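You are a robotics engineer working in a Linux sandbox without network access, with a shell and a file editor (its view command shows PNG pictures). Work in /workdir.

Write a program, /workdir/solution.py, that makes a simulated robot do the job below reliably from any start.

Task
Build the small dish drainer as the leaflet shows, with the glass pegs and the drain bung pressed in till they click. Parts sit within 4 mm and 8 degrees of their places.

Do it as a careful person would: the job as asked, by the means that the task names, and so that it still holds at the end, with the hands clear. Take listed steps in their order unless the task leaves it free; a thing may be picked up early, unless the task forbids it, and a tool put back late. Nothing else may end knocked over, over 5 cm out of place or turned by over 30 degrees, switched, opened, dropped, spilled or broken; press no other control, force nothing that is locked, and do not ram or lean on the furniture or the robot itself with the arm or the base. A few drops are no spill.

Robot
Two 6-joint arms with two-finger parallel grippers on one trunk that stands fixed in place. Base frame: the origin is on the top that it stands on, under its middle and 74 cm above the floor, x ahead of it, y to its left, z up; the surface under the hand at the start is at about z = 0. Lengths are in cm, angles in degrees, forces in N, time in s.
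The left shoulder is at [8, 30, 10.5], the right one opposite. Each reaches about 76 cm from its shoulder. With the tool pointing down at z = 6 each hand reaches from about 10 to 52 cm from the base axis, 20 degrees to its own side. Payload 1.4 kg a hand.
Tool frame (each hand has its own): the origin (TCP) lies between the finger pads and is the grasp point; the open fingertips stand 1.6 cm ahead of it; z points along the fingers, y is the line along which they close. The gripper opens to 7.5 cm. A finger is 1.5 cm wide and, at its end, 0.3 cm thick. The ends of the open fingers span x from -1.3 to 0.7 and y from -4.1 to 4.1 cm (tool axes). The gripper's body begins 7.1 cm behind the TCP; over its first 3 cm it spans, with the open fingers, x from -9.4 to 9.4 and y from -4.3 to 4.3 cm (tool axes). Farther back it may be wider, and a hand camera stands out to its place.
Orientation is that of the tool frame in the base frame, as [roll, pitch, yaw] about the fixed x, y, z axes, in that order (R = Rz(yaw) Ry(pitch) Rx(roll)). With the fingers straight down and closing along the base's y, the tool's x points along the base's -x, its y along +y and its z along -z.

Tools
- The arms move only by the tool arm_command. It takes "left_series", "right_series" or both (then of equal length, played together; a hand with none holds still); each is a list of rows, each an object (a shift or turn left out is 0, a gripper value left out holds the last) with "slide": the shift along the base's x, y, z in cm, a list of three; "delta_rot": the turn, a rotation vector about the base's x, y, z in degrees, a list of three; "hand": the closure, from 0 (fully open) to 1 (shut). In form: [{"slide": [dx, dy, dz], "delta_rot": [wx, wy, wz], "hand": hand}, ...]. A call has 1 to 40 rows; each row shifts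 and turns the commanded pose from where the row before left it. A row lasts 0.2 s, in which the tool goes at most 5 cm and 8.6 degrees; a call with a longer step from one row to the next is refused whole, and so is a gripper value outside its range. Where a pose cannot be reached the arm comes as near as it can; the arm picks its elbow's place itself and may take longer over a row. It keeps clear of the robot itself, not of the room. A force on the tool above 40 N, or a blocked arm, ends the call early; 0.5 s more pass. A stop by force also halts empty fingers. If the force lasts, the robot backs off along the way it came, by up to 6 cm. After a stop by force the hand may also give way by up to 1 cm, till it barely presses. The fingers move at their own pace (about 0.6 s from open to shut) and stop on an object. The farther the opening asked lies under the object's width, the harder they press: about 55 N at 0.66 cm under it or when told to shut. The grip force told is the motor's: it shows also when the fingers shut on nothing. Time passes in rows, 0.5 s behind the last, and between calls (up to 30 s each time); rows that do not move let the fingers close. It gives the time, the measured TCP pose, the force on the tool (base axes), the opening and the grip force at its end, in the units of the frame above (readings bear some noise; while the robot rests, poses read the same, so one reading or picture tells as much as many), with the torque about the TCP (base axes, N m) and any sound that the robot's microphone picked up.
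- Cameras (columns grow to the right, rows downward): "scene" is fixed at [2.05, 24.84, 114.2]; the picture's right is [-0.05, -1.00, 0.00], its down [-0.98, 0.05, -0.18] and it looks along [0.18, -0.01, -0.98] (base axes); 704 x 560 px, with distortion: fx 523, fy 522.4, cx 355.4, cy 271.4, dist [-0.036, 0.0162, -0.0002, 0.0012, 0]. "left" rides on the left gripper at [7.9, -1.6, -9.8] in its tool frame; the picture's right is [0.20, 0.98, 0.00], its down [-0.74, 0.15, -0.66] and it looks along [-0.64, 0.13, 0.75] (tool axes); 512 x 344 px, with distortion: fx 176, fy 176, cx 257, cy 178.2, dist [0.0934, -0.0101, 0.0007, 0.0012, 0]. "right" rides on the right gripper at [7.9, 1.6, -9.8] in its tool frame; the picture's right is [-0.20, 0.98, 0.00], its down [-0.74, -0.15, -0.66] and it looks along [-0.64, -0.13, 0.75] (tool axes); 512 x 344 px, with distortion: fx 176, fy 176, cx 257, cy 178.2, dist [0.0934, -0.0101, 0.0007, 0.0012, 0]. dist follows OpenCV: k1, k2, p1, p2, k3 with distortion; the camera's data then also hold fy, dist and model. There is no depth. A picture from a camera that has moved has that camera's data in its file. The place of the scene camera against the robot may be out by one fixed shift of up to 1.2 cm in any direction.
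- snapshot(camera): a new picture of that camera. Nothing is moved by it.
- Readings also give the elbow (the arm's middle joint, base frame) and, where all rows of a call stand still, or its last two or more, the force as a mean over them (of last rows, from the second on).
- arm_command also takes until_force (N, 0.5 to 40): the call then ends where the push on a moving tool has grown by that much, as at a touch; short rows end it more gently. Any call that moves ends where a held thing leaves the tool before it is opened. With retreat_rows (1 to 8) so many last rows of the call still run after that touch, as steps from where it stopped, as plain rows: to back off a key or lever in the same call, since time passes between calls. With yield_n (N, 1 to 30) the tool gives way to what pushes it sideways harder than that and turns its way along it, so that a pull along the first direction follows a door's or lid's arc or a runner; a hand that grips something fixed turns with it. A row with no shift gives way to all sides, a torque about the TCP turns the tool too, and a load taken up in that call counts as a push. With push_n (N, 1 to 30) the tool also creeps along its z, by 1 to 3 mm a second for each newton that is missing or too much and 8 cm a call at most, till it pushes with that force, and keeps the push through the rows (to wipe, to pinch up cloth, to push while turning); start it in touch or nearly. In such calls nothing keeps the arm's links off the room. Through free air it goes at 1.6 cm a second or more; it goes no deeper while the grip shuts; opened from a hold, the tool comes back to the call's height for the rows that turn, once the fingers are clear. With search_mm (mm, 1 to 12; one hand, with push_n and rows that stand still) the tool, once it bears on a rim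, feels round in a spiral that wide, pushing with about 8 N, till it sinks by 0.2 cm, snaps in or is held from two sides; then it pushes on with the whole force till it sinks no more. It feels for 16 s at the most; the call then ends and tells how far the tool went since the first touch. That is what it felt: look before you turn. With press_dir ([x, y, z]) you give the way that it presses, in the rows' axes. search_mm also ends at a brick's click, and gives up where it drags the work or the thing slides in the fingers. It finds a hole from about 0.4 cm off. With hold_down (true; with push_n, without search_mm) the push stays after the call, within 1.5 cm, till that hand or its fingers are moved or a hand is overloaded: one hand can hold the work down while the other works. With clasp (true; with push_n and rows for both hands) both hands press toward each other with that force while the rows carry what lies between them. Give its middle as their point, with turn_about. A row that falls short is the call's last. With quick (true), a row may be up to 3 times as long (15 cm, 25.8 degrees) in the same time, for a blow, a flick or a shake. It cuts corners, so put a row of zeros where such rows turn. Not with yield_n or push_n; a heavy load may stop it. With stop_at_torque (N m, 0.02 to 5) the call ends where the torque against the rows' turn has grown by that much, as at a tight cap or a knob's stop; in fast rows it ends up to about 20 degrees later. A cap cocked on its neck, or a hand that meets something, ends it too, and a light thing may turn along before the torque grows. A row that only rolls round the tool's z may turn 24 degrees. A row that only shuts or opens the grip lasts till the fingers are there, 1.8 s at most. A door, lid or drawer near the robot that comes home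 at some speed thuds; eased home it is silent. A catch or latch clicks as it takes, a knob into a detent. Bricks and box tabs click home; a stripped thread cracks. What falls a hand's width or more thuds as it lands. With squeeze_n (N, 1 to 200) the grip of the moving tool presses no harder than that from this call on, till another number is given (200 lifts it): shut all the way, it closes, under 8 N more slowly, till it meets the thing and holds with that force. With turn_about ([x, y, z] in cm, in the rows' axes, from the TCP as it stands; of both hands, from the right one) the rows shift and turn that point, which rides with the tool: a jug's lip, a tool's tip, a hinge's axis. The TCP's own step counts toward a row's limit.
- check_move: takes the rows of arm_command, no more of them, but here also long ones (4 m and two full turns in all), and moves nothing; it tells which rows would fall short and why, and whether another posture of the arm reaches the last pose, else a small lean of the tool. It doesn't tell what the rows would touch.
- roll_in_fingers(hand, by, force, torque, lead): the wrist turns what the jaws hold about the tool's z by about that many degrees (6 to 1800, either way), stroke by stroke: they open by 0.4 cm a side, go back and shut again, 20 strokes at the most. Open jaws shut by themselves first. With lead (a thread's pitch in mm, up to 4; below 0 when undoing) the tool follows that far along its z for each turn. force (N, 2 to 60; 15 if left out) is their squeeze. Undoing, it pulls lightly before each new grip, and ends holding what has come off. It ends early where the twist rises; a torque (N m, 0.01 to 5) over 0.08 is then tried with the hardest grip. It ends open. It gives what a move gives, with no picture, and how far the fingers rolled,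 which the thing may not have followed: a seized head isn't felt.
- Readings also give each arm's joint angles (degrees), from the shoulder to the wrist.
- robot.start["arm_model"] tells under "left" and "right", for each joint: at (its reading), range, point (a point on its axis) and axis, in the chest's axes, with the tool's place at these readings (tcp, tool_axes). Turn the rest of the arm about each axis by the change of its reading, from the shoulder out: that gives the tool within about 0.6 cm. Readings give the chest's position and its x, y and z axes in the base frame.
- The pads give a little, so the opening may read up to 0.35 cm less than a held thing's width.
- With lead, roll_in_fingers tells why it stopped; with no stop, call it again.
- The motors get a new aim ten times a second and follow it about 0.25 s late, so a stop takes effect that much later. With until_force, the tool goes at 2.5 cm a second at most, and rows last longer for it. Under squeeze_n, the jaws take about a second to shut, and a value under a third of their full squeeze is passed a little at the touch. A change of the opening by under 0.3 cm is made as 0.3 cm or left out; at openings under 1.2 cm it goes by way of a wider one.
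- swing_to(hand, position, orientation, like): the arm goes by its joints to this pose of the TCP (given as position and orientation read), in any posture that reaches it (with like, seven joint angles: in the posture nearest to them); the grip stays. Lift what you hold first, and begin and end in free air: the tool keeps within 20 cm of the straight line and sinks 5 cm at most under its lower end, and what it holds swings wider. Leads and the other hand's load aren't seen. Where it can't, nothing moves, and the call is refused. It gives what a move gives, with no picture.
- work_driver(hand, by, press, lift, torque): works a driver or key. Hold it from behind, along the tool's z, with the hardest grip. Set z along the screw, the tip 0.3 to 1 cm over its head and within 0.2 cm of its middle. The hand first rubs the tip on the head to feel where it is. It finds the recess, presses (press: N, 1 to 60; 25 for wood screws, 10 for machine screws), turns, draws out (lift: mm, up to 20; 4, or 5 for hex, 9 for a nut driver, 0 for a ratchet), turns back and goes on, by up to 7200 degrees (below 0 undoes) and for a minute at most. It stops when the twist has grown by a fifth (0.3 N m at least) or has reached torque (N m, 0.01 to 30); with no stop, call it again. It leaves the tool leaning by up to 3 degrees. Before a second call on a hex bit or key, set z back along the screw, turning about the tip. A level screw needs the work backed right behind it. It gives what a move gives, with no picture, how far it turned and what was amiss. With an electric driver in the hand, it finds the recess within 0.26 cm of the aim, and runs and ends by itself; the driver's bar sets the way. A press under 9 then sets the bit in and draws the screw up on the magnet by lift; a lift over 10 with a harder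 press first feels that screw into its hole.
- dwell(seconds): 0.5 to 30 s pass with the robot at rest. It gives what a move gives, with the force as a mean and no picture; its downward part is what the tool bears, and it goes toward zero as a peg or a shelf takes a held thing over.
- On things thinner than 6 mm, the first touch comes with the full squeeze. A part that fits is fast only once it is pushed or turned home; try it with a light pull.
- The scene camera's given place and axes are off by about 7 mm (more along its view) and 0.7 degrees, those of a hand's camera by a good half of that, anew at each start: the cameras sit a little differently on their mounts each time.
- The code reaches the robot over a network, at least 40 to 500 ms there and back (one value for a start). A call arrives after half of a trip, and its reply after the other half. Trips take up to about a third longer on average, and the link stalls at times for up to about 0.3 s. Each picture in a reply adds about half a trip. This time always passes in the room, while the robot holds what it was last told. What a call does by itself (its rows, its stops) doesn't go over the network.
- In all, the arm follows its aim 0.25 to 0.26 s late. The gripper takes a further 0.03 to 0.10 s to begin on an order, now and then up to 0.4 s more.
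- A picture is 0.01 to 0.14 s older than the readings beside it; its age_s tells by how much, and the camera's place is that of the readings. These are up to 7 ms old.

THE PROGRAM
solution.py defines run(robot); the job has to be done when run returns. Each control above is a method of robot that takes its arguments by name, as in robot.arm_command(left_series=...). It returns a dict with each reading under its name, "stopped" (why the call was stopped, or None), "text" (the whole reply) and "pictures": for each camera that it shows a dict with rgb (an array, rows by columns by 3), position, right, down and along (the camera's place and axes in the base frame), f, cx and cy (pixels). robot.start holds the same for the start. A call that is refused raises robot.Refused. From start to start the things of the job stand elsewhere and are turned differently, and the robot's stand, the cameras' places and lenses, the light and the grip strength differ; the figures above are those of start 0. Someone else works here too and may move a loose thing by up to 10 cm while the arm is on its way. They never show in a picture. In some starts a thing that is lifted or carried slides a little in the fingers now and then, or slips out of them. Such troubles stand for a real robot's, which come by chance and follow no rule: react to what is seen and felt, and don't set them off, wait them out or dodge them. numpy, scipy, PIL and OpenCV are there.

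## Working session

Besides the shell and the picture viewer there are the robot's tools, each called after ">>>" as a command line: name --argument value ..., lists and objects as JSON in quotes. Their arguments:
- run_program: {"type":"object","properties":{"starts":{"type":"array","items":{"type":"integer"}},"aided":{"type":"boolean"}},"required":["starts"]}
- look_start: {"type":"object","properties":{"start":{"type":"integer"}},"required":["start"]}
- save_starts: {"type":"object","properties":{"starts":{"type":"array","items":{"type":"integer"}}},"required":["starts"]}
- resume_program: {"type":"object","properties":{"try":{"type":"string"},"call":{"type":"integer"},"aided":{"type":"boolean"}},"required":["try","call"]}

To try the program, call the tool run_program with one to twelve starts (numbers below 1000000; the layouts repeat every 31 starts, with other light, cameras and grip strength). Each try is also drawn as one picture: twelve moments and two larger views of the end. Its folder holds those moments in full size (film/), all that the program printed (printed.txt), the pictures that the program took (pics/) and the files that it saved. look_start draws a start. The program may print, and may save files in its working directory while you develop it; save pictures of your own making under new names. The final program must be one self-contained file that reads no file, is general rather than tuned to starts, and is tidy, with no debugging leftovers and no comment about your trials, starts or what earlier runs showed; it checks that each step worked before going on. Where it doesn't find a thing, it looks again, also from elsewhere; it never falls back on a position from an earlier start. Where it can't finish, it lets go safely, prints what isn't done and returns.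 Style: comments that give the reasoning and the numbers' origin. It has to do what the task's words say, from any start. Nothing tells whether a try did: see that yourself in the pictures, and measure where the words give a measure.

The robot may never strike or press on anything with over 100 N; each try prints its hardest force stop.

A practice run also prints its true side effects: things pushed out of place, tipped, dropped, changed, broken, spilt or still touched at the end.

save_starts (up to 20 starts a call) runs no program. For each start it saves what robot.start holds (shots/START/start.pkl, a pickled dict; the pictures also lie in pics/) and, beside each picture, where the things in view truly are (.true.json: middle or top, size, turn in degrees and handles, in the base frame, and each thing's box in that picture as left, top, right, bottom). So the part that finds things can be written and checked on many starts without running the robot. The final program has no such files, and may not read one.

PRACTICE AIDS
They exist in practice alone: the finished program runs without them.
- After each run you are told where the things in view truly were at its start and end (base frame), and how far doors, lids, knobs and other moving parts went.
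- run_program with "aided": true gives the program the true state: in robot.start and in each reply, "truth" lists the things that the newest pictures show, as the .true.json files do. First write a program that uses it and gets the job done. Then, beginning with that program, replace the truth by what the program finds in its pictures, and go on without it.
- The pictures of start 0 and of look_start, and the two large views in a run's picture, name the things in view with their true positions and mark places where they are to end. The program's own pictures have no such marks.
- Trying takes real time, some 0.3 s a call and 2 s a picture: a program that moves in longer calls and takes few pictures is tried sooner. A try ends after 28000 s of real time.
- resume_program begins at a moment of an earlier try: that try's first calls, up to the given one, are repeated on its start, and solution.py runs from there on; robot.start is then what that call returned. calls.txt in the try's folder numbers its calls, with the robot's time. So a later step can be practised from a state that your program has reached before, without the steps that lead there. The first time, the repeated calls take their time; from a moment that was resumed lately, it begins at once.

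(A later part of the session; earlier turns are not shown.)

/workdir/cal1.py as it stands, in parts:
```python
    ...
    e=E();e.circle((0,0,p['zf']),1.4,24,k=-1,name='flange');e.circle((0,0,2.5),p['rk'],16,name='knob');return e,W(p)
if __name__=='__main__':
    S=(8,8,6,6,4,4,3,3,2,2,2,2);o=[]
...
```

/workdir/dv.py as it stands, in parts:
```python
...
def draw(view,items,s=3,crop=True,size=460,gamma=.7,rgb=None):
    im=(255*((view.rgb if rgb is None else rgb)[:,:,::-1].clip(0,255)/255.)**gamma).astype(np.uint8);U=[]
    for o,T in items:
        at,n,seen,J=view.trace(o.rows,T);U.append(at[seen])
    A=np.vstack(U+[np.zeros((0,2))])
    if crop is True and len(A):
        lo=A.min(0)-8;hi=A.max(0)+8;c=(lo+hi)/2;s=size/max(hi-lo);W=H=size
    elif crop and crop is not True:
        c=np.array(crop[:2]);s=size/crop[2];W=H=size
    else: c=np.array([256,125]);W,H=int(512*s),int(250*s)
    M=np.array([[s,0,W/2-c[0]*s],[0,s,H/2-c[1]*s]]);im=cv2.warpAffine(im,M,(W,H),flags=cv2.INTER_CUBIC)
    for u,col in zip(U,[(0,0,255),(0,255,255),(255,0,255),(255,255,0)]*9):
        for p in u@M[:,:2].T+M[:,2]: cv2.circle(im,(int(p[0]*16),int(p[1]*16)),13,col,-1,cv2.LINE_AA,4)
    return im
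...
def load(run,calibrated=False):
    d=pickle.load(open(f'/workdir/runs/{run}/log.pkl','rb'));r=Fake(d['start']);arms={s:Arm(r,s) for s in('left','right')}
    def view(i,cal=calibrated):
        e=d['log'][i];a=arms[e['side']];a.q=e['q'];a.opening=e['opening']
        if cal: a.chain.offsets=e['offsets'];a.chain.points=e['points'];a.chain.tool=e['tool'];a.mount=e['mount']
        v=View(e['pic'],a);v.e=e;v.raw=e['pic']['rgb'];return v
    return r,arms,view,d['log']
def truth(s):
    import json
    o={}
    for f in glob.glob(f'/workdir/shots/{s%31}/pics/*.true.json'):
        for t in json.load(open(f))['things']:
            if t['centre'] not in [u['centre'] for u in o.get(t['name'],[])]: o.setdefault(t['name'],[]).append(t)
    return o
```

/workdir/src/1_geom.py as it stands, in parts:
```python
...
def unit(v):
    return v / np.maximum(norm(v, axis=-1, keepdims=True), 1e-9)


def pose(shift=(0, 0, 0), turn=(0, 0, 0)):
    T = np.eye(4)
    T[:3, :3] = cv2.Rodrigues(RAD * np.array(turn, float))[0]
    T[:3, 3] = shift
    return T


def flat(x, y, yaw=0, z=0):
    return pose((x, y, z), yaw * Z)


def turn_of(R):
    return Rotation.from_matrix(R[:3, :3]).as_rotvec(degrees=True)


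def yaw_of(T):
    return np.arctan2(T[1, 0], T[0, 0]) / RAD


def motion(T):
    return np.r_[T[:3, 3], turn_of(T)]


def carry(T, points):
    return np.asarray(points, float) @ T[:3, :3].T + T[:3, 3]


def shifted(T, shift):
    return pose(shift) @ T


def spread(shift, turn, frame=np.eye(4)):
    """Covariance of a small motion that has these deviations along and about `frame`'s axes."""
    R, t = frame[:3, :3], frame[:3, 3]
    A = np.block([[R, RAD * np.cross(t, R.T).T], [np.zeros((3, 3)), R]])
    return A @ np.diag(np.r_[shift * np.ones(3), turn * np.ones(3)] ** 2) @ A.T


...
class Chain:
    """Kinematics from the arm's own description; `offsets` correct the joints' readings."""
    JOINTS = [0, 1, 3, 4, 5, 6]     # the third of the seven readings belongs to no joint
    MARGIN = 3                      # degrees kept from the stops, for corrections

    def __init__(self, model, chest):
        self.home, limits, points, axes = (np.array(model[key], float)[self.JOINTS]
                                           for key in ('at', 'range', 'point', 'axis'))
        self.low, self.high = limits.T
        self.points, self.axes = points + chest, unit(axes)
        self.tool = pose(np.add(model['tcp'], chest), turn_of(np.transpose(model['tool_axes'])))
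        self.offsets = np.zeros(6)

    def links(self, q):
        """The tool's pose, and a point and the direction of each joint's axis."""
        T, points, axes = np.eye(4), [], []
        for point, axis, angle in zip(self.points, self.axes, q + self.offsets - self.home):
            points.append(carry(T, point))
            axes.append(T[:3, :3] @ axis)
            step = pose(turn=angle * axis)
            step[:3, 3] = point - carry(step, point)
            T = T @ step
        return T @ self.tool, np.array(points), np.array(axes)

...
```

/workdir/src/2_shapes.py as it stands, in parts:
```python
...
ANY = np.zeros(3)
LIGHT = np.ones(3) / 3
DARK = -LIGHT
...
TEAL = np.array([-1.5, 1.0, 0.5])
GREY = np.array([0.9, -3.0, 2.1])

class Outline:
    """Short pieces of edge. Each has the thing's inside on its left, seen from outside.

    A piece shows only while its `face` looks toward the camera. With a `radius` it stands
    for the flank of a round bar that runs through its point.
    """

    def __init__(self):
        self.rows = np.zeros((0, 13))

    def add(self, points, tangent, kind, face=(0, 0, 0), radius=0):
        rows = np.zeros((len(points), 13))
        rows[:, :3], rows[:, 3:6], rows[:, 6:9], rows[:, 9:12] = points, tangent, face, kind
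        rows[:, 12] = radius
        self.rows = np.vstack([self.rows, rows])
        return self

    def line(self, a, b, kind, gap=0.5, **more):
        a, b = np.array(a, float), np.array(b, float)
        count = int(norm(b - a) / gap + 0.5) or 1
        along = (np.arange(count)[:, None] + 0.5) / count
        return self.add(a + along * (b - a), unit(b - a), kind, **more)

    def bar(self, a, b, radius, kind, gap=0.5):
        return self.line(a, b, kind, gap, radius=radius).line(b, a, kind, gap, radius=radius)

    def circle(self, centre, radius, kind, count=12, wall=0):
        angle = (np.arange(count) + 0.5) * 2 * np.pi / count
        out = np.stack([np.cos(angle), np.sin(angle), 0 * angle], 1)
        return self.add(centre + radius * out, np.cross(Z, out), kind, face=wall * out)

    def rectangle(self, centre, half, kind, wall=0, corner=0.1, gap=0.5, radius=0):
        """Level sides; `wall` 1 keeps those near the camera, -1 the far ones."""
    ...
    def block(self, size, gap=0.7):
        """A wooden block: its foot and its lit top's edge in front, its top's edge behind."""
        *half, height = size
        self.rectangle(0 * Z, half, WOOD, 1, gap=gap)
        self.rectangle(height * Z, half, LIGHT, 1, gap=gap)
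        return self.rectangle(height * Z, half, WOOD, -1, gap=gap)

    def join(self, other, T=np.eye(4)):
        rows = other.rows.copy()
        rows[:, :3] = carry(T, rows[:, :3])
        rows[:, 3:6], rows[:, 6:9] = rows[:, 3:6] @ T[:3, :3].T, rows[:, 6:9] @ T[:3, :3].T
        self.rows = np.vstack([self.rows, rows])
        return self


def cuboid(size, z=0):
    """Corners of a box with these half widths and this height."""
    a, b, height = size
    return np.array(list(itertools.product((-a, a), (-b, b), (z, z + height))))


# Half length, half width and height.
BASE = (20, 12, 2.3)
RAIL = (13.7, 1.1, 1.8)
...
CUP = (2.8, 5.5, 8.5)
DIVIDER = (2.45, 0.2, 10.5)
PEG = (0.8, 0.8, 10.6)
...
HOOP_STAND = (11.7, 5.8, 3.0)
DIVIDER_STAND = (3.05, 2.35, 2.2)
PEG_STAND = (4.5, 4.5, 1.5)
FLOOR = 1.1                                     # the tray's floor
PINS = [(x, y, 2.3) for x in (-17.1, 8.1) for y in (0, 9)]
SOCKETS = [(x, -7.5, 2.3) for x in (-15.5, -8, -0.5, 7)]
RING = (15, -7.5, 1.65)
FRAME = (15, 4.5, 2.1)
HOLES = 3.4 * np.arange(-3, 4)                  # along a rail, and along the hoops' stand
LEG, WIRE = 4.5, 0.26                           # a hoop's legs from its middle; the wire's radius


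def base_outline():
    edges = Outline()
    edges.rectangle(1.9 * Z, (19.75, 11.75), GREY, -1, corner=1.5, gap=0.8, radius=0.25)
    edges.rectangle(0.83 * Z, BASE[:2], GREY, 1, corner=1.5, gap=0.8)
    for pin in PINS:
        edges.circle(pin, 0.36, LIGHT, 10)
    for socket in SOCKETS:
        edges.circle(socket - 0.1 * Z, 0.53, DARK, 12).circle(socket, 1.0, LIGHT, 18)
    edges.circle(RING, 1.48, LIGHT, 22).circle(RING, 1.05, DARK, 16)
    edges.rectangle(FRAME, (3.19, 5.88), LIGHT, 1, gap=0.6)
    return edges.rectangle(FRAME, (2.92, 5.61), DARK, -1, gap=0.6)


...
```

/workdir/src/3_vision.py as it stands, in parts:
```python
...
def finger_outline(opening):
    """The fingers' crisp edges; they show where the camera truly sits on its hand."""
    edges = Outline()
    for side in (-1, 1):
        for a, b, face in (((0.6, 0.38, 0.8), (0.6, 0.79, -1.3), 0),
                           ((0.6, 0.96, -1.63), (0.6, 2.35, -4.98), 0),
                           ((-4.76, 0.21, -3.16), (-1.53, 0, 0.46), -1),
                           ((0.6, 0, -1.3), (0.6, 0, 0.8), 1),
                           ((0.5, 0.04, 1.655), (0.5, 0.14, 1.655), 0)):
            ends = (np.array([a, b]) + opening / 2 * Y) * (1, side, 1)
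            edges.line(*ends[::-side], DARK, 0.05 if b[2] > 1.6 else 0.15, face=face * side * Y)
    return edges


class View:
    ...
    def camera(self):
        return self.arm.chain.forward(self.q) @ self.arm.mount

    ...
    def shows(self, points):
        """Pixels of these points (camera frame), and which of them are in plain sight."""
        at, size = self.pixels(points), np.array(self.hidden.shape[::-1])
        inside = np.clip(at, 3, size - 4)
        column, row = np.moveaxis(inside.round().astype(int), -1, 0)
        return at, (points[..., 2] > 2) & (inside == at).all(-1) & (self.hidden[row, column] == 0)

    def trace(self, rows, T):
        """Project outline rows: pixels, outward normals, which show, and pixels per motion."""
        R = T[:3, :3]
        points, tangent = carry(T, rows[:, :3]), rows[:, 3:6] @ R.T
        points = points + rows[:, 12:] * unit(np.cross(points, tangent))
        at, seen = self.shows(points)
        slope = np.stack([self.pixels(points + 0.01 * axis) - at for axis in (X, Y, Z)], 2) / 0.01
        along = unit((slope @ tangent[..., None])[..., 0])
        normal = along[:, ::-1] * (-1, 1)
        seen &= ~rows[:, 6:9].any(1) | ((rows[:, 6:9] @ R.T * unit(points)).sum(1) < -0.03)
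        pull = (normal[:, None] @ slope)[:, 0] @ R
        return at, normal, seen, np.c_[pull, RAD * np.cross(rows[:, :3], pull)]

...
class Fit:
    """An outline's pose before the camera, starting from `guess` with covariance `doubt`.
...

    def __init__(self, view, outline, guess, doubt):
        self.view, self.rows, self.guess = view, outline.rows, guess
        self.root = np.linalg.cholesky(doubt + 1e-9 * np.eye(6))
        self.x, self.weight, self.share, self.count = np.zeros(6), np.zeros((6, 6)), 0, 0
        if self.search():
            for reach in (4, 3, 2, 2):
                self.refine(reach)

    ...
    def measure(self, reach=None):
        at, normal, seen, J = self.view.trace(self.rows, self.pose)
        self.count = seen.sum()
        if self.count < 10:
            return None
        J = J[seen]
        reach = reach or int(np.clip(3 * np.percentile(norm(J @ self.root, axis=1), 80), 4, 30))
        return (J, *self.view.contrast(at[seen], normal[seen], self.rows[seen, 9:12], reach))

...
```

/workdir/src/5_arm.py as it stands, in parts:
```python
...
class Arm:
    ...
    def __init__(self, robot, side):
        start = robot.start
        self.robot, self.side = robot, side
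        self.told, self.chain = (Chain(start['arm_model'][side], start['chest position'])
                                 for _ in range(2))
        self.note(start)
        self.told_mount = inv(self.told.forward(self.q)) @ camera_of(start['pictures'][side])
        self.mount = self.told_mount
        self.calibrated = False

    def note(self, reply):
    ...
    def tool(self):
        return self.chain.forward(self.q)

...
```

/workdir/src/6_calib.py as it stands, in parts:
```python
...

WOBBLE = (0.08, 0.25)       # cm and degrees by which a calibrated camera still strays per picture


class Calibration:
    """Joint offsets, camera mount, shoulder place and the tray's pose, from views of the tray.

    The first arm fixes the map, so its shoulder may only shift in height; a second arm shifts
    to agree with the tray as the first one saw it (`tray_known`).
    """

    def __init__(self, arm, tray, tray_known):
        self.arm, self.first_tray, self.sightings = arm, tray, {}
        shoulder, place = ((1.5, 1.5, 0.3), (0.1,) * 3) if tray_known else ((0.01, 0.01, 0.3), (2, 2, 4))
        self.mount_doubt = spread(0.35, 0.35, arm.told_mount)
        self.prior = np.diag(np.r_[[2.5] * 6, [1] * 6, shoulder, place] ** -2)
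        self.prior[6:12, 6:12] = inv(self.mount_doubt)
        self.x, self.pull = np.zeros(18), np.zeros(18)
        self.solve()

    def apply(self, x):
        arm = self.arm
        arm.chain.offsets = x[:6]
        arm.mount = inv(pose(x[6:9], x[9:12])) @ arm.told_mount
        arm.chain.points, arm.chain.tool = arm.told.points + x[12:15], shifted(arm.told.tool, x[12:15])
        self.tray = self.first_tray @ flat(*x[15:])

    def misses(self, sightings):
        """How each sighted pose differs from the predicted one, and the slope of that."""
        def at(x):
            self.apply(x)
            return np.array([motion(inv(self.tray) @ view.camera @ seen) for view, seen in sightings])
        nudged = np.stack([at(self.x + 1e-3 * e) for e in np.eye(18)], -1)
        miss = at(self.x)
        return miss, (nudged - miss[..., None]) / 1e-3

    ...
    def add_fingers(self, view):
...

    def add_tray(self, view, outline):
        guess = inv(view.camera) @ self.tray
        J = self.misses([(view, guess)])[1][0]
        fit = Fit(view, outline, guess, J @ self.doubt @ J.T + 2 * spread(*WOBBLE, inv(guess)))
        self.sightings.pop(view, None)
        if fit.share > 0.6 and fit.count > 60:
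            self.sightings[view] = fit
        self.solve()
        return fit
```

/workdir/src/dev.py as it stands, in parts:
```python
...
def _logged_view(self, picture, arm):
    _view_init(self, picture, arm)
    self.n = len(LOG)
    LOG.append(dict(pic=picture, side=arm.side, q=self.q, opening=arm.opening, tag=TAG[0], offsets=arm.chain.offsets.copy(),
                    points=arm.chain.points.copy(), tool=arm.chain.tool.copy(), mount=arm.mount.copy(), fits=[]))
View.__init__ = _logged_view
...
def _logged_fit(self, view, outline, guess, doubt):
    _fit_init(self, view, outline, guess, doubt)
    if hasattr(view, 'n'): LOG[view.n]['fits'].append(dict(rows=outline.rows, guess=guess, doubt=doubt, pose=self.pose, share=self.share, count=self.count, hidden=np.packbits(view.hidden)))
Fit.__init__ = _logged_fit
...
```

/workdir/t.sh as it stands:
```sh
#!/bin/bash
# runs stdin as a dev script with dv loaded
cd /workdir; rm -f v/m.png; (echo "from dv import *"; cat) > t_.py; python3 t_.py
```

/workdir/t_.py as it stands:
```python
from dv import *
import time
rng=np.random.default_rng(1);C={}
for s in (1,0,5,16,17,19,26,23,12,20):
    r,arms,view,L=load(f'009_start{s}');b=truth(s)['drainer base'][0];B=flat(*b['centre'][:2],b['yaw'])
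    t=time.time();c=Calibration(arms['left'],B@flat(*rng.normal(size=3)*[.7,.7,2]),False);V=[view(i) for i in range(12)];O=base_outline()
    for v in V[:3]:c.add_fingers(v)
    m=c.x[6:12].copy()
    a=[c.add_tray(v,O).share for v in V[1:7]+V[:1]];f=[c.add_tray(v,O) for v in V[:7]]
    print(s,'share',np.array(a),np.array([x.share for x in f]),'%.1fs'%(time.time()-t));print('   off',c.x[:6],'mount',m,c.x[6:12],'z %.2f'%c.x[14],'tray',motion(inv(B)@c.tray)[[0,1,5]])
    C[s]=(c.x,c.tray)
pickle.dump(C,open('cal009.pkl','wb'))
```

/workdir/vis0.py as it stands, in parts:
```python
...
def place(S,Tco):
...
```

```bash
cd /workdir && ./t.sh <<'E'
C=pickle.load(open('cal009.pkl','rb'));O=base_outline();R=[];S={}
for s,(x,tray) in C.items():
    r,arms,view,L=load(f'009_start{s}');c=Calibration(arms['left'],tray@inv(flat(*x[15:])),False);c.apply(x);V=[view(i) for i in range(12)];o=[]
    for v in V:
        g=inv(v.camera)@tray;f=Fit(v,O,g,4*spread(*WOBBLE,inv(g)))
        tcp=inv(v.arm.mount)[:3,3]
        a=tray@inv(f.pose);b=v.camera;p=carry(inv(b),[*carry(b,tcp)[:2],2])
        o.append(np.r_[carry(a,p)-carry(b,p),turn_of(a@inv(b)),f.count])
    R.append(o)
    T=truth(s);b=T['drainer base'][0];W=tray@inv(flat(*b['centre'][:2],b['yaw']));W=flat(*W[:2,3],yaw_of(W))
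    W=pose(tray[:3,3]-[*b['centre'][:2],0])
    P=lambda n,k=0:W@flat(*T[n][k]['centre'][:2],T[n][k]['yaw'])
    g=np.array([(i,j,0) for i in(-1,-.5,0,.5,1) for j in(-1,0,1)],float)
    cls={'table':carry(tray,np.vstack([g*[8,.5,0]+[0,14,0],g*[.5,8,0]+[-22,0,0],g*[.5,8,0]+[22,0,0]])),'tray':carry(tray,g*[15,9,0]+Z),'rail':carry(P('drainer rail'),g*[11,.5,0]+1.8*Z),
     'cup':carry(P('cutlery cup'),g*[2,4,0]+6*Z),'peg':carry(P('glass peg'),[(0,0,z) for z in(3,5,7,9)]),'div':carry(P('cup divider'),g*[1,0,0]+8*Z)}
    h=np.mean([t['centre'] for t in T['plate hoop']],0);cls['stand']=carry(W@flat(*h[:2],T['plate hoop'][0]['yaw']),g*[6.8,3,0]+[1.7,0,3])
    if 'drain bung' in T: cls['bung']=carry(P('drain bung'),g*.5+1.5*Z)
    col={}
    for k,p in cls.items():
        a=[]
        for v in V:
            at,ok=v.shows(carry(inv(v.camera),p));ok&=norm(p-v.camera[:3,3],axis=1)<40;at=at[ok].round().astype(int);a.append(v.rgb[at[:,1],at[:,0]])
        a=np.log(np.vstack(a)+3);col[k]=np.c_[a[:,0]-a[:,1],a[:,2]-a[:,1],a[:,1]]
    t=np.median(col['table'],0);print(s,t,end=' ')
    for k in col:S.setdefault(k,[]).append(col[k]-t)
R=np.array(R);print()
for i in range(12):print(i,'mean',R[:,i].mean(0),'sd',R[:,i,:6].std(0))
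for k in S:print(k,*np.percentile(np.vstack(S[k]),[5,25,50,75,95],axis=0).T)
E
```

```text
1 [-0.1  -0.13  4.37] 0 [-0.08 -0.15  4.27] 5 [ 0.01 -0.25  4.53] 16 [-0.12 -0.2   4.47] 17 [-0.01 -0.23  4.69] 19 [-0.07 -0.18  4.28] 26 [-0.04 -0.19  4.28] 23 [-0.12 -0.12  4.63] 12 [-0.09 -0.15  4.41] 20 [-0.05 -0.22  4.28] 
0 mean [  0.04   0.06   0.06   0.11  -0.11   0.1  232.6 ] sd [0.04 0.12 0.03 0.25 0.09 0.09]
1 mean [  0.05  -0.01   0.05   0.    -0.18   0.06 315.  ] sd [0.04 0.04 0.03 0.07 0.06 0.06]
2 mean [  0.05  -0.05  -0.    -0.27  -0.08   0.08 227.5 ] sd [0.07 0.07 0.02 0.15 0.1  0.07]
3 mean [ -0.01  -0.12  -0.02  -0.33   0.07  -0.14 109.4 ] sd [0.04 0.04 0.06 0.13 0.1  0.08]
4 mean [  0.04   0.11  -0.03   0.26  -0.14  -0.   144.5 ] sd [0.06 0.05 0.03 0.12 0.07 0.13]
5 mean [  0.01   0.01  -0.03   0.07  -0.09  -0.03 256.2 ] sd [0.05 0.11 0.05 0.14 0.08 0.1 ]
6 mean [  0.03  -0.01   0.01   0.13  -0.01   0.04 130.3 ] sd [0.03 0.09 0.03 0.08 0.08 0.12]
7 mean [-0.04 -0.18 -0.11 -0.36  0.04 -0.01 82.1 ] sd [0.07 0.1  0.09 0.19 0.14 0.12]
8 mean [ 0.02 -0.09 -0.07 -0.31  0.04  0.19 70.7 ] sd [0.05 0.05 0.07 0.11 0.09 0.1 ]
9 mean [  0.02   0.13   0.     0.26   0.05  -0.06 121.1 ] sd [0.05 0.05 0.07 0.14 0.08 0.05]
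10 mean [  0.15   0.25  -0.07   0.45  -0.27   0.06 100.9 ] sd [0.1  0.07 0.15 0.18 0.2  0.13]
11 mean [  0.18   0.28  -0.04   0.51  -0.56  -0.03 137.8 ] sd [0.17 0.12 0.13 0.21 0.37 0.1 ]
table [-0.02 -0.01  0.    0.01  0.04] [-0.04 -0.01  0.    0.03  0.17] [-0.5  -0.19  0.    0.15  0.33]
tray [0.01 0.03 0.04 0.05 0.07] [0.17 0.2  0.21 0.22 0.23] [-0.66 -0.4  -0.25 -0.12  0.03]
rail [0.31 0.32 0.34 0.35 0.38] [-0.5  -0.37 -0.35 -0.33 -0.3 ] [-0.17  0.14  0.27  0.35  0.43]
cup [0.08 0.09 0.1  0.1  0.12] [0.06 0.09 0.1  0.11 0.12] [-0.69 -0.17  0.37  0.58  0.73]
peg [-0.63 -0.61 -0.59 -0.57 -0.54] [0.02 0.04 0.05 0.05 0.06] [-0.07  0.08  0.17  0.25  0.35]
div [-0.61 -0.58 -0.54 -0.44 -0.19] [0.01 0.03 0.05 0.07 0.09] [-0.36  0.03  0.12  0.21  0.28]
stand [0.13 0.24 0.26 0.27 0.29] [-0.18 -0.16 -0.14 -0.12  0.01] [-0.02  0.26  0.38  0.49  0.63]
bung [0.04 0.06 0.08 0.1  0.13] [0.05 0.08 0.12 0.14 0.18] [-1.64 -1.43 -1.27 -1.03 -0.71]
```

```bash
cd /workdir && python3 - <<'E'
s=open('src/6_calib.py').read()
s=s.replace("""        shoulder, place = ((1.5, 1.5, 0.3), (0.1,) * 3) if tray_known else ((0.01, 0.01, 0.3), (2, 2, 4))
""","""        shift, place = (1.5, (0.1, 0.1, 0.1)) if tray_known else (0.01, (2, 2, 4))
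        shoulder = (shift, shift, 0.3, 0.5, 0.5)
""")
s=s.replace("np.zeros(18), np.zeros(18)","np.zeros(20), np.zeros(20)").replace("np.eye(18)","np.eye(20)")
s=s.replace("""        arm.chain.points, arm.chain.tool = arm.told.points + x[12:15], shifted(arm.told.tool, x[12:15])
        self.tray = self.first_tray @ flat(*x[15:])""","""        arm.chain.stand = pose(arm.shoulder + x[12:15], (*x[15:17], 0)) @ pose(-arm.shoulder)
        self.tray = self.first_tray @ flat(*x[17:])""")
open('src/6_calib.py','w').write(s)
s=open('src/1_geom.py').read()
s=s.replace("self.offsets = np.zeros(6)","self.offsets, self.stand = np.zeros(6), np.eye(4)").replace("T, points, axes = np.eye(4), [], []","T, points, axes = self.stand, [], []").replace("`offsets` correct the joints' readings.","`offsets` and `stand` correct it.")
open('src/1_geom.py','w').write(s)
s=open('src/dev.py').read()
s=s.replace("points=arm.chain.points.copy(), tool=arm.chain.tool.copy()","stand=arm.chain.stand.copy()");open('src/dev.py','w').write(s)
s=open('dv.py').read()
s=s.replace("a.chain.points=e['points'];a.chain.tool=e['tool']","a.chain.stand=e['stand']");open('dv.py','w').write(s)
E
./t.sh <<'E'
rng=np.random.default_rng(1);C={};R=[]
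for s in (1,0,5,16,17,19,26,23,12,20):
    r,arms,view,L=load(f'009_start{s}');b=truth(s)['drainer base'][0];B=flat(*b['centre'][:2],b['yaw'])
    c=Calibration(arms['left'],B@flat(*rng.normal(size=3)*[.7,.7,2]),False);V=[view(i) for i in range(12)];O=base_outline()
    for v in V[:3]:c.add_fingers(v)
    a=[c.add_tray(v,O).share for v in V[1:]+V[:1]];f=[c.add_tray(v,O) for v in V]
    print(s,'off',c.x[:6],'stand',c.x[14:17],'tray',motion(inv(B)@c.tray)[[0,1,5]],min(x.share for x in f).round(2))
    C[s]=(c.x,c.tray);o=[]
    for v,x in zip(V,f):
        tcp=inv(v.arm.mount)[:3,3];a=c.tray@inv(x.pose);b=v.camera;p=carry(inv(b),[*carry(b,tcp)[:2],2])
        o.append(np.r_[carry(a,p)-carry(b,p),turn_of(a@inv(b))])
    R.append(o)
pickle.dump(C,open('cal009.pkl','wb'));R=np.array(R)
for i in range(12):print(i,'mean',R[:,i].mean(0),'sd',R[:,i,:6].std(0))
E
```

```text
1 off [ 0.18  0.29 -0.14  1.46  0.94 -2.07] stand [-0.14 -0.32 -0.84] tray [-0.33 -0.52  0.16] 0.97
0 off [-0.48  0.19 -0.44 -3.36  0.92 -2.15] stand [-0.02 -0.21 -0.86] tray [-0.6   1.6   0.23] 0.9
5 off [-0.3   0.45 -0.47  2.84 -1.11 -0.95] stand [-0.29 -0.17 -1.08] tray [ 0.35 -1.03 -0.17] 0.92
16 off [-0.24  1.03 -0.82  1.58  0.3   1.81] stand [-0.15  0.15 -1.06] tray [-0.04 -0.24  0.52] 0.95
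17 off [-0.19  0.18 -0.53 -1.72 -1.97 -0.64] stand [ 0.02 -0.04 -0.71] tray [0.28 0.95 0.04] 0.92
19 off [ 0.43  0.88 -0.43 -0.23  1.27 -0.35] stand [ 0.02 -0.24 -1.2 ] tray [-0.21  0.23 -0.37] 0.89
26 off [ 0.03  0.64 -0.96  0.62  0.78 -1.97] stand [-0.12 -0.01 -0.69] tray [-0.26  0.17  0.12] 0.98
23 off [-0.58 -0.39 -0.81 -1.97 -1.   -1.  ] stand [-0.05 -0.03 -0.14] tray [-0.14  1.15  0.68] 0.85
12 off [-0.26  0.61 -0.95 -1.07  2.41  0.04] stand [-0.01 -0.22 -0.96] tray [-0.76  0.78  0.67] 0.83
20 off [ 0.08  0.07 -0.37 -1.8   2.31  3.52] stand [ 0.09 -0.26 -0.65] tray [-0.17  0.89  0.89] 0.81
0 mean [ 0.05  0.03  0.05  0.05 -0.1   0.07] sd [0.04 0.04 0.02 0.09 0.09 0.07]
1 mean [ 0.07 -0.04  0.07 -0.02 -0.21  0.04] sd [0.03 0.04 0.01 0.04 0.05 0.07]
2 mean [ 0.05 -0.05  0.03 -0.19 -0.08  0.07] sd [0.07 0.07 0.01 0.12 0.1  0.08]
3 mean [-0.02 -0.06 -0.01 -0.1   0.04 -0.15] sd [0.03 0.02 0.03 0.08 0.06 0.07]
4 mean [-0.    0.03 -0.04  0.01 -0.03  0.01] sd [0.05 0.04 0.03 0.07 0.07 0.1 ]
5 mean [-0.01 -0.02 -0.01 -0.01 -0.05 -0.04] sd [0.05 0.11 0.02 0.13 0.08 0.11]
6 mean [ 0.03 -0.02 -0.02  0.09 -0.01  0.02] sd [0.04 0.09 0.03 0.08 0.06 0.12]
7 mean [-0.05  0.01 -0.02  0.01  0.09 -0.02] sd [0.04 0.03 0.04 0.1  0.09 0.07]
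8 mean [ 0.04 -0.   -0.03 -0.09 -0.01  0.1 ] sd [0.02 0.05 0.02 0.07 0.03 0.1 ]
9 mean [-0.    0.03 -0.01 -0.01  0.08 -0.02] sd [0.04 0.03 0.03 0.05 0.07 0.07]
10 mean [ 0.03  0.05 -0.04  0.06  0.03  0.11] sd [0.05 0.03 0.05 0.07 0.06 0.1 ]
11 mean [ 0.04  0.08  0.01  0.11 -0.14 -0.03] sd [0.08 0.04 0.04 0.1  0.16 0.06]
```

```bash
cd /workdir && sed -i 's/shoulder = (shift, shift, 0.3, 0.5, 0.5)/shoulder = (shift, shift, 0.3, 0.5, 1.0)/' src/6_calib.py && python3 - <<'E'
s=open('src/2_shapes.py').read()
i=s.index('def cuboid');j=s.index('# Half length')
s=s[:i]+s[j:]
s=s[:s.index('def base_outline')].replace('BASE = (20','TRAY = (20')
s+='''def tray_outline():
    edges = Outline()
    edges.rectangle(1.9 * Z, (19.75, 11.75), GREY, -1, corner=1.5, gap=0.8, radius=0.25)
    edges.rectangle(0.83 * Z, TRAY[:2], GREY, 1, corner=1.5, gap=0.8)
    for pin in PINS:
        edges.circle(pin, 0.36, LIGHT, 10)
    for socket in SOCKETS:
        edges.circle(socket - 0.1 * Z, 0.53, DARK, 12).circle(socket, 1.0, LIGHT, 18)
    edges.circle(RING, 1.48, LIGHT, 22).circle(RING, 1.05, DARK, 16)
    edges.rectangle(FRAME, (3.19, 5.88), LIGHT, 1, gap=0.6)
    return edges.rectangle(FRAME, (2.92, 5.61), DARK, -1, gap=0.6)


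def rail_outline():
    edges = Outline().block(RAIL, 0.5)
    for x in HOLES:
        edges.circle((x, 0, RAIL[2]), 0.32, DARK)
    for x in (-12.6, 12.6):
        edges.circle((x, 0, RAIL[2]), 0.42, DARK)
    return edges


def hoop_outline():
    """Two legs, shoulders of 1.5 cm radius and a level bar."""
    edges, angle = Outline(), np.linspace(0, np.pi / 2, 5)
    half = np.c_[np.r_[LEG, LEG - 1.5 + 1.5 * np.cos(angle)], np.zeros(6),
                 np.r_[0, BAR - 1.5 + 1.5 * np.sin(angle)]]
    path = np.vstack([half, half[::-1] * (-1, 1, 1)])
    for a, b in zip(path, path[1:]):
        edges.bar(a, b, WIRE, ANY)
    return edges


def cup_outline():
    edges, (a, b, height) = Outline(), CUP
    edges.rectangle(height * Z, (a, b), LIGHT, -1, corner=0.7, gap=0.4)
    edges.rectangle(height * Z, (a - 0.25, b - 0.25), DARK, corner=0.6, gap=0.4)
    return edges.rectangle(0 * Z, (a, b), LIGHT, 1, corner=0.7, gap=0.4)


def divider_outline():
    edges, (a, b, height) = Outline(), DIVIDER
    rim = np.array([(a, 0, 0), (a, 0, height - 0.7), (a - 0.7, 0, height)])
    rim = np.vstack([rim, rim[::-1] * (-1, 1, 1)])
    for side, (start, end) in itertools.product((-1, 1), zip(rim, np.roll(rim, -1, 0))):
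        rim_face = np.cross(Y, unit(start - end))
        ends = (start + side * b * Y, end + side * b * Y)
        # An edge is on the silhouette where one of its two faces shows and the other does not.
        edges.line(*ends[::-side], TEAL, face=side * Y, back=rim_face)
        edges.line(*ends[::side], TEAL, face=rim_face, back=side * Y)
    return edges


def peg_outline():
    edges = Outline()
    for z in np.arange(1.5, 9.5):
        edges.bar(z * Z, (z + 1) * Z, 0.79 - 0.009 * z, TEAL, 0.35)
    return edges


def bung_outline():
    return Outline().circle(1.25 * Z, 1.4, DARK, 32).circle(2.5 * Z, 0.7, ANY, 16)


def box(size, x=0, y=0, z=0):
    """Middle and half widths of a box that stands at this place."""
    a, b, height = size
    return np.array([(x, y, z + height / 2), (a, b, height / 2)])


def sheet(a, b, z, gap=1.0):
    """Points over a level rectangle with these half widths."""
    xs, ys = (np.linspace(-h, h, 1 + int(2 * h / gap + 0.9)) for h in (a, b))
    return np.array([(x, y, z) for x in xs for y in ys])


def border(a, b, z, gap=1.0):
    points = sheet(a, b, z, gap)
    return points[(abs(points[:, :2]) > (a - 0.01, b - 0.01)).any(1)]


class Kind:
    """What a thing is like: its edges, its bulk, and patches (points, colour, weight) by which it
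    is first found. It looks the same after a turn by `repeat` degrees."""

    def __init__(self, name, outline, boxes, patches=(), repeat=180):
        self.name, self.outline, self.boxes = name, outline, boxes
        self.patches, self.repeat = patches, repeat


PEG_SEATS = [flat(x, y, z=0.3) for x in (-2.8, 2.8) for y in (-2.8, 2.8)]

tray_kind = Kind('base', tray_outline(), [box((20, 12, FLOOR))],
                 [(border(19, 11, 1.5), 'tray', 1), (sheet(16, 8, 1.5, 3), 'tray', 0.5),
                  (border(21.5, 13.5, 1.5), 'tray', -1)])
rail_kind = Kind('rail', rail_outline(), [box(RAIL)],
                 [(sheet(13, 0.5, 1.5), 'rail', 0.6), (border(14.5, 2.5, 1.5), 'rail', -0.6),
                  (np.outer((-13.2, 13.2), X) + 1.5 * Z, 'rail', 0.3),
                  (np.outer((-14.7, 14.7), X) + 1.5 * Z, 'rail', -0.3)])
hoop_kind = Kind('hoop', hoop_outline(), [box((0.3, 0.3, 9.1), x) for x in (-LEG, LEG)]
                 + [box((4.5, 0.3, 0.8), z=8.6)])
cup_kind = Kind('cup', cup_outline(), [box(CUP)],
                [(sheet(2.4, 5.1, 8), 'white', 0.5), (sheet(2.4, 5.1, 0.5), 'white', 0.5),
                 (border(4, 6.7, 0), 'table', 0.4), (border(4, 6.7, 8), 'white', -0.5)])
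divider_kind = Kind('divider', divider_outline(), [box(DIVIDER)])
peg_kind = Kind('peg', peg_outline(), [box(PEG)], repeat=1)
bung_kind = Kind('bung', bung_outline(), [box((1.4, 1.4, 1.25)), box((0.7, 0.7, 2.5))],
                 [(sheet(0.7, 0.7, 1.2, 0.5), 'black', 1), (border(2.3, 2.3, 1.2), 'black', -1.5),
                  (border(2.3, 2.3, 0), 'table', 0.3)], repeat=1)
hoop_stand_kind = Kind('hoop stand', Outline().block(HOOP_STAND), [box(HOOP_STAND)],
                       [(border(11.1, 5.3, 3), 'wood', 1), (sheet(9, 3, 3, 2), 'wood', 0.3),
                        (border(13, 7.1, 3), 'wood', -0.8)])
divider_stand_kind = Kind('divider stand', Outline().block(DIVIDER_STAND, 0.4), [box(DIVIDER_STAND)],
                          [(border(2.5, 1.8, 2), 'wood', 0.6), (border(4.3, 3.6, 2), 'wood', -0.5),
                           (np.vstack([sheet(2, 0, z) for z in (4, 7, 10)]), 'teal', 1)])
peg_stand_kind = Kind('peg stand', Outline().block(PEG_STAND, 0.5), [box(PEG_STAND)],
                      [(border(4, 4, 1.5), 'wood', 1), (sheet(2, 2, 1.5), 'wood', 0.6),
                       (border(5.7, 5.7, 1.5), 'wood', -1)], repeat=90)
'''
s=s.replace("LEG, WIRE = 4.5, 0.26                           # a hoop's legs from its middle; the wire's radius","LEG, BAR, WIRE = 4.5, 9.1, 0.26                 # a hoop: half its span, its bar's height, its radius")
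s=s.replace("np.zeros((0, 13))","np.zeros((0, 16))").replace("np.zeros((len(points), 13))","np.zeros((len(points), 16))")
s=s.replace("face=(0, 0, 0), radius=0):","face=(0, 0, 0), back=(0, 0, 0), radius=0):")
s=s.replace("""        rows[:, :3], rows[:, 3:6], rows[:, 6:9], rows[:, 9:12] = points, tangent, face, kind
        rows[:, 12] = radius
""","""        for column, value in zip((POINT, TANGENT, FACE, BACK, KIND, RADIUS),
                                 (points, tangent, face, back, kind, radius)):
            rows[:, column] = value
""")
s=s.replace("""class Outline:""","""POINT, TANGENT, FACE, BACK, KIND, RADIUS = (slice(k, k + 3) for k in range(0, 18, 3))


class Outline:""").replace("\n\n\nPOINT","\n\nPOINT")
s=s.replace("""    A piece shows only while its `face` looks toward the camera. With a `radius` it stands
    for the flank of a round bar that runs through its point.""","""    A piece shows only while its `face` looks toward the camera and its `back` away from it. With
    a `radius` it stands for the flank of a round bar that runs through its point.""")
i=s.index("    def join");j=s.index('# Half length')
s=s[:i].rstrip()+'''


def carry_rows(T, rows):
    rows = rows.copy()
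    for column in (POINT, TANGENT, FACE, BACK):
        rows[:, column] = rows[:, column] @ T[:3, :3].T
    rows[:, POINT] += T[:3, 3]
    return rows


'''+s[j:]
open('src/2_shapes.py','w').write(s)
s=open('src/3_vision.py').read()
s=s.replace("carry(T, rows[:, :3]), rows[:, 3:6] @ R.T","carry(T, rows[:, POINT]), rows[:, TANGENT] @ R.T").replace("rows[:, 12:]","rows[:, RADIUS]").replace("np.cross(rows[:, :3], pull)","np.cross(rows[:, POINT], pull)").replace("self.rows[seen, 9:12]","self.rows[seen, KIND]")
s=s.replace("""        seen &= ~rows[:, 6:9].any(1) | ((rows[:, 6:9] @ R.T * unit(points)).sum(1) < -0.03)
""","""        sight = unit(points) @ R
        seen &= ~rows[:, FACE].any(1) | ((rows[:, FACE] * sight).sum(1) < -0.03)
        seen &= (rows[:, BACK] * sight).sum(1) >= 0
""")
s=s.replace("def __init__(self, view, outline, guess, doubt):","def __init__(self, view, rows, guess, doubt):").replace("view, outline.rows, guess","view, rows, guess").replace("""0.15, face=face * side * Y)
    return edges""","""0.15, face=face * side * Y)
    return edges.rows""")
open('src/3_vision.py','w').write(s)
s=open('src/dev.py').read();s=s.replace("rows=outline.rows","rows=outline");open('src/dev.py','w').write(s)
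s=open('dv.py').read();s=s.replace("view.trace(o.rows,T)","view.trace(getattr(o,'rows',o),T)");open('dv.py','w').write(s)
s=open('src/6_calib.py').read();s=s.replace("def add_tray(self, view, outline):","def add_tray(self, view, rows):").replace("Fit(view, outline, guess","Fit(view, rows, guess")
i=s.index("WOBBLE =");j=s.index("class Calibration");s=s[:i]+s[j:]
open('src/6_calib.py','w').write(s)
s=open('src/5_arm.py').read();s=s.replace("        self.calibrated = False\n","        self.table = None           # the table's colour as this camera sees it\n");open('src/5_arm.py','w').write(s)
E
cat > src/4_scene.py <<'E'


# ---------------------------------------------------------------------------------------------
# The things on the table, and how they are found
# ---------------------------------------------------------------------------------------------

WOBBLE = (0.07, 0.2)        # cm and degrees by which a calibrated camera still strays per picture

# Against the green table, which cancels each camera's colour cast: log(red / green),
# log(blue / green), the tolerance of these, and the range of log brightness.
COLOURS = {'table': (0.0, 0.02, 0.05, -1.0, 1.0), 'tray': (0.04, 0.21, 0.05, -1.2, 0.2),
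           'rail': (0.34, -0.36, 0.11, -1.5, 2.0), 'wood': (0.26, -0.15, 0.09, -1.5, 2.0),
           'white': (0.1, 0.1, 0.035, -0.8, 2.0), 'teal': (-0.56, 0.05, 0.2, -1.5, 2.0),
           'black': (0.08, 0.12, 0.12, -9.0, -0.75)}


def tones(rgb):
    red, green, blue = np.moveaxis(np.log(np.maximum(rgb, 0) + 3), -1, 0)
    return np.stack([red - green, blue - green, green], -1)


def table_colour(views):
    """The middle of all mildly green pixels; wood is redder and the teal parts far greener."""
    seen = np.vstack([tones(view.rgb[view.hidden == 0][::5]) for view in views])
    red, blue = seen[:, 0], seen[:, 1]
    green = (red > -0.3) & (red < 0.08) & (red + blue < -0.16)
    return np.median(seen[green] if green.sum() > 200 else seen, axis=0)


def likeness(view, points, colour):
    """How well the picture shows this colour at these world points: 0 to 1, or nan if unseen."""
    local = carry(inv(view.camera), points)
    at, seen = view.shows(local)
    tone = tones(cv2.remap(view.rgb, at.astype(np.float32), None, cv2.INTER_LINEAR)) - view.arm.table
    red, blue, tolerance, darkest, brightest = COLOURS[colour]
    match = np.clip(2 - norm(tone[..., :2] - (red, blue), axis=-1) / tolerance, 0, 1)
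    match *= (tone[..., 2] > darkest) & (tone[..., 2] < brightest)
    # Flat sight lines cross too many other things.
    steep = view.camera[2, 3] - points[..., 2] > 0.35 * norm(local, axis=-1)
    return np.where(seen & steep, match, np.nan)


def candidates(views, kind, centre, reach, count=6):
    """Poses on the table near `centre` at which the kind's colour patches fit best."""
    gap = 0.5
    margin = int(max(norm(points[:, :2], axis=1).max() for points, _, _ in kind.patches) / gap) + 1
    half = int(reach / gap) + margin
    grid = np.stack(np.meshgrid(*(c + gap * np.arange(-half, half + 1) for c in centre[:2])), -1)
    layers = []
    for points, colour, weight in kind.patches:
        for z in np.unique(points[:, 2]):
            level = np.dstack([grid, np.full(grid.shape[:2], z)])
            seen = np.array([likeness(view, level, colour) for view in views])
            sights, seen = (~np.isnan(seen)).sum(0), np.nan_to_num(seen)
            # Bare table is often hidden behind things, so one sight of it is enough.
            layer = seen.max(0) if colour == 'table' else seen.sum(0) / np.maximum(sights, 1)
            layer = np.where(sights > 0, layer, 0.25) * weight / len(points)
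            layers.append((points[points[:, 2] == z], layer.astype(np.float32)))
    yaws = np.arange(0, kind.repeat, min(10, 60 / margin * 2))
    scores = np.zeros((len(yaws), *grid.shape[:2]), np.float32)
    for (score, yaw), (points, layer) in itertools.product(zip(scores, yaws), layers):
        column, row = (margin + carry(flat(0, 0, yaw), points)[:, :2] / gap).round().astype(int).T
        kernel = np.zeros((2 * margin + 1,) * 2, np.float32)
        np.add.at(kernel, (row, column), 1)
        score += cv2.filter2D(layer, -1, kernel)
    best = np.where(abs(grid - centre[:2]).max(-1) <= reach, scores.max(0), -1)
    full = sum(max(weight, 0) for _, _, weight in kind.patches)
    for _ in range(count):
        row, column = np.unravel_index(best.argmax(), best.shape)
        if best[row, column] < 0.3 * full:
            return
        yield flat(*grid[row, column], yaws[scores[:, row, column].argmax()]), best[row, column] / full
        best[norm(grid - grid[row, column], axis=-1) < 2 + 0.3 * margin * gap] = -1


class Thing:
    """A part or a stand. It rests on the table (no parent), in another thing, or in a hand."""

    def __init__(self, kind, parent=None, local=None):
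        self.kind, self.parent, self.local = kind, parent, local

    @property
    def pose(self):
        return self.local if self.parent is None else self.parent.pose @ self.local

    @property
    def root(self):
        return self.parent.root if isinstance(self.parent, Thing) else self

    def within(self, other):
        return self is other or isinstance(self.parent, Thing) and self.parent.within(other)


class Scene:
    def __init__(self):
        self.things = []

    def add(self, *details):
        self.things.append(Thing(*details))
        return self.things[-1]

    def placed(self):
        return [thing for thing in self.things if thing.root.local is not None]

    def outline(self, view, thing, members=None):
        """The edges of a thing and of what it holds, in its own frame, less those behind others."""
        eye, known, rows = view.camera[:3, 3], [(other, other.pose) for other in self.placed()], []
        for member, T in known:
            if member in members if members else member.within(thing):
                points = carry(T, member.kind.outline.rows[:, POINT])
                clear = np.ones(len(points), bool)
                for other, U in known:
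                    if other is not member:
                        start = carry(inv(U), eye)
                        ray = carry(inv(U), points) - start + 1e-9
                        for middle, half in other.kind.boxes:
                            sides = np.array([(middle + s * (half + 0.1) - start) / ray for s in (-1, 1)])
                            enters, leaves = sides.min(0).max(1), sides.max(0).min(1)
                            clear &= (enters > leaves) | (enters > 0.985) | (leaves < 0)
                rows.append(carry_rows(inv(thing.pose) @ T, member.kind.outline.rows[clear]))
        return np.vstack(rows)

    def fit(self, view, thing, shift, turn, members=None):
        """Fit a thing that stands level, within about `shift` and `turn` of its known pose."""
        guess = inv(view.camera) @ thing.pose
        own = spread((shift, shift, 0.01), (0.01, 0.01, turn * (thing.kind.repeat > 1) + 0.01))
        doubt = own + spread(*WOBBLE, inv(guess))
        fit = Fit(view, self.outline(view, thing, members), guess, doubt)
        x, y, _, _, _, yaw = own @ inv(doubt) @ fit.step
        fit.level, fit.seen = thing.pose @ flat(x, y, yaw), view.camera @ fit.pose
        return fit

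    def confirm(self, views, thing, shift, turn):
        """Refine a loose thing's pose in the nearest views; the share of its edges that showed."""
        near = sorted(views, key=lambda view: -view.trace(
            thing.kind.outline.rows, inv(view.camera) @ thing.pose)[2].sum()
            / norm(view.camera[:3, 3] - thing.pose[:3, 3]))
        fits = [self.fit(view, thing, shift, turn) for view in near[:3]]
        best = max(fits, key=lambda fit: fit.share * min(1, fit.count / len(fit.rows) / 0.3))
        if best.share < GOOD or best.count < 20:
            return False
        thing.local = best.level
        return best.share

    def find(self, views, thing, centre, reach):
        """Search for a loose thing by colour, and accept a place once its edges agree too."""
        before = thing.local
        others = [other for other in self.placed() if other.root is not thing and other.parent is None]
        for thing.local, _ in candidates(views, thing.kind, centre, reach):
            if not any(distance(other, thing.local[None, :3, 3])[0] < 0.5 for other in others):
                if self.confirm(views, thing, 0.5, 4):
                    return True
        thing.local = before
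        return False


GOOD = 0.6                  # share of edge pieces: true poses reach 0.75 to 1, false ones under 0.5


def distance(thing, points):
    """From world points to a thing's bulk."""
    local = carry(inv(thing.pose), points)
    return np.min([norm(np.maximum(abs(local - middle) - half, 0), axis=-1)
                   for middle, half in thing.kind.boxes], axis=0)
E
sed -i 's/    @property\n    def tool/XX/' src/5_arm.py
cat > tdet.py <<'E'
from dv import *
import time
C=pickle.load(open('cal009.pkl','rb'))
def setup(s):
    x,tray=C[s];r,arms,view,L=load(f'009_start{s}');a=arms['left'];c=Calibration(a,tray@inv(flat(*x[17:])),False);c.apply(x);V=[view(i) for i in range(12)]
    a.table=table_colour(V[:2]);S=Scene();S.add(tray_kind,None,tray)
    T=truth(s);W=pose(tray[:3,3]-[*T['drainer base'][0]['centre'][:2],0])
    return S,V,T,W,tray
def kit(S):
    r=[S.add(rail_kind),S.add(rail_kind)];h=S.add(hoop_stand_kind)
    for x in HOLES:S.add(hoop_kind,h,flat(x,0,90,.4))
    p=S.add(peg_stand_kind)
    for t in PEG_SEATS:S.add(peg_kind,p,t)
    d=S.add(divider_stand_kind);S.add(divider_kind,d,flat(0,0,0,.4))
    return r+[h,S.add(cup_kind),p,d,S.add(bung_kind)]
NM={'rail':'drainer rail','hoop stand':'plate hoop','cup':'cutlery cup','peg stand':'glass peg','divider stand':'cup divider','bung':'drain bung'}
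if __name__=='__main__':
  for s in C:
    S,V,T,W,tray=setup(s);t0=time.time();o=[]
    for t in kit(S):
        cs=[round(float(c[1]),2) for c in candidates(V,t.kind,tray[:3,3],50,3)]
        ok=S.find(V,t,tray[:3,3],50);tt=T.get(NM[t.kind.name]);e='?'
        if ok and tt:
            cc=[np.mean([u['centre'] for u in tt],0)] if 'stand' in t.kind.name else [u['centre'] for u in tt]
            e='%.1f'%min(norm((carry(W,c)-t.pose[:3,3])[:2]) for c in cc)
        o.append(f"{t.kind.name} {cs} {'%.2f'%S.confirm(V,t,.2,1) if ok else 'NO'} e{e}")
    print(s,' | '.join(o),'%.0fs'%(time.time()-t0))
E
python3 tdet.py
```

```text
1 rail [0.99, 0.87, 0.53] 1.00 e0.1 | rail [0.99, 0.87, 0.53] 0.94 e0.2 | hoop stand [0.75, 0.45, 0.45] 0.91 e0.2 | cup [0.79, 0.62, 0.57] 0.91 e0.2 | peg stand [0.73, 0.65, 0.65] 1.00 e0.1 | divider stand [0.82, 0.78, 0.78] 0.77 e0.2 | bung [0.94, 0.78, 0.62] 0.79 e? 9s
0 rail [0.96, 0.86, 0.54] 1.00 e0.4 | rail [0.96, 0.86, 0.54] 1.00 e0.2 | hoop stand [0.77, 0.43, 0.43] 0.92 e0.5 | cup [0.74, 0.58, 0.56] 0.97 e0.6 | peg stand [0.69, 0.64, 0.61] 0.95 e0.4 | divider stand [0.72, 0.71, 0.69] 0.65 e0.6 | bung [1.0, 0.68, 0.65] 0.83 e? 9s
5 rail [0.94, 0.84, 0.53] 1.00 e0.1 | rail [0.94, 0.84, 0.53] 1.00 e0.1 | hoop stand [0.8, 0.46, 0.46] 0.87 e0.7 | cup [0.82, 0.59, 0.58] 0.86 e0.5 | peg stand [0.68, 0.68, 0.67] 0.96 e0.2 | divider stand [0.77, 0.75, 0.73] 0.69 e0.3 | bung [0.99, 0.73, 0.72] 0.90 e0.2 9s
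16 rail [0.89, 0.84, 0.56] 1.00 e0.2 | rail [0.89, 0.84, 0.56] 1.00 e0.2 | hoop stand [0.8, 0.46, 0.45] 0.93 e0.1 | cup [0.75, 0.59, 0.58] 0.86 e0.4 | peg stand [0.68, 0.63, 0.63] 1.00 e0.1 | divider stand [0.86, 0.78, 0.77] 0.76 e0.0 | bung [0.97, 0.68, 0.66] 0.79 e? 9s
17 rail [0.97, 0.95, 0.55] 1.00 e0.0 | rail [0.97, 0.95, 0.55] 1.00 e0.1 | hoop stand [0.83, 0.47, 0.45] 0.90 e0.3 | cup [0.79, 0.61, 0.56] 0.78 e0.2 | peg stand [0.68, 0.68, 0.62] 1.00 e0.1 | divider stand [0.79, 0.75, 0.71] 0.83 e0.3 | bung [0.97, 0.62, 0.61] 0.88 e? 8s
19 rail [0.94, 0.88, 0.59] 1.00 e0.1 | rail [0.94, 0.88, 0.59] 1.00 e0.2 | hoop stand [0.75, 0.49, 0.47] 0.89 e0.1 | cup [0.72, 0.57, 0.57] 0.98 e0.6 | peg stand [0.69, 0.61, 0.6] NO e? | divider stand [0.86, 0.75, 0.73] 0.77 e0.8 | bung [0.97, 0.61, 0.6] 0.81 e? 9s
26 rail [0.96, 0.93, 0.59] 1.00 e0.1 | rail [0.96, 0.93, 0.59] 1.00 e0.1 | hoop stand [0.82, 0.48, 0.45] 0.91 e0.1 | cup [0.75, 0.58, 0.56] 0.90 e0.3 | peg stand [0.71, 0.71, 0.61] 1.00 e0.1 | divider stand [0.76, 0.73, 0.72] 0.80 e0.6 | bung [0.98, 0.71, 0.64] 0.92 e? 9s
23 rail [0.99, 0.87, 0.47] 1.00 e0.3 | rail [0.99, 0.87, 0.47] 0.98 e0.2 | hoop stand [0.8, 0.48, 0.47] 0.89 e1.5 | cup [0.76, 0.63, 0.62] 0.77 e0.6 | peg stand [0.7, 0.69, 0.67] 0.98 e0.1 | divider stand [0.79, 0.75, 0.74] 0.00 e0.4 | bung [0.93, 0.64, 0.63] 0.92 e0.3 9s
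12 rail [0.97, 0.96, 0.59] 1.00 e0.3 | rail [0.97, 0.96, 0.59] 1.00 e0.5 | hoop stand [0.73, 0.45, 0.44] 0.90 e0.5 | cup [0.75, 0.62, 0.56] 0.75 e0.6 | peg stand [0.72, 0.7, 0.65] 0.97 e0.4 | divider stand [0.72, 0.69, 0.64] 0.73 e0.8 | bung [1.0, 0.72, 0.58] 0.88 e? 9s
20 rail [0.9, 0.88, 0.58] 1.00 e0.4 | rail [0.9, 0.88, 0.58] 0.99 e0.2 | hoop stand [0.8, 0.51, 0.44] 0.86 e0.2 | cup [0.72, 0.61, 0.59] 0.75 e0.3 | peg stand [0.65, 0.63, 0.57] 0.95 e0.3 | divider stand [0.87, 0.73, 0.72] 0.65 e0.4 | bung [1.0, 0.72, 0.71] 0.83 e0.3 9s/workdir/src/4_scene.py:139: RuntimeWarning: invalid value encountered in scalar divide
  best = max(fits, key=lambda fit: fit.share * min(1, fit.count / len(fit.rows) / 0.3))
```

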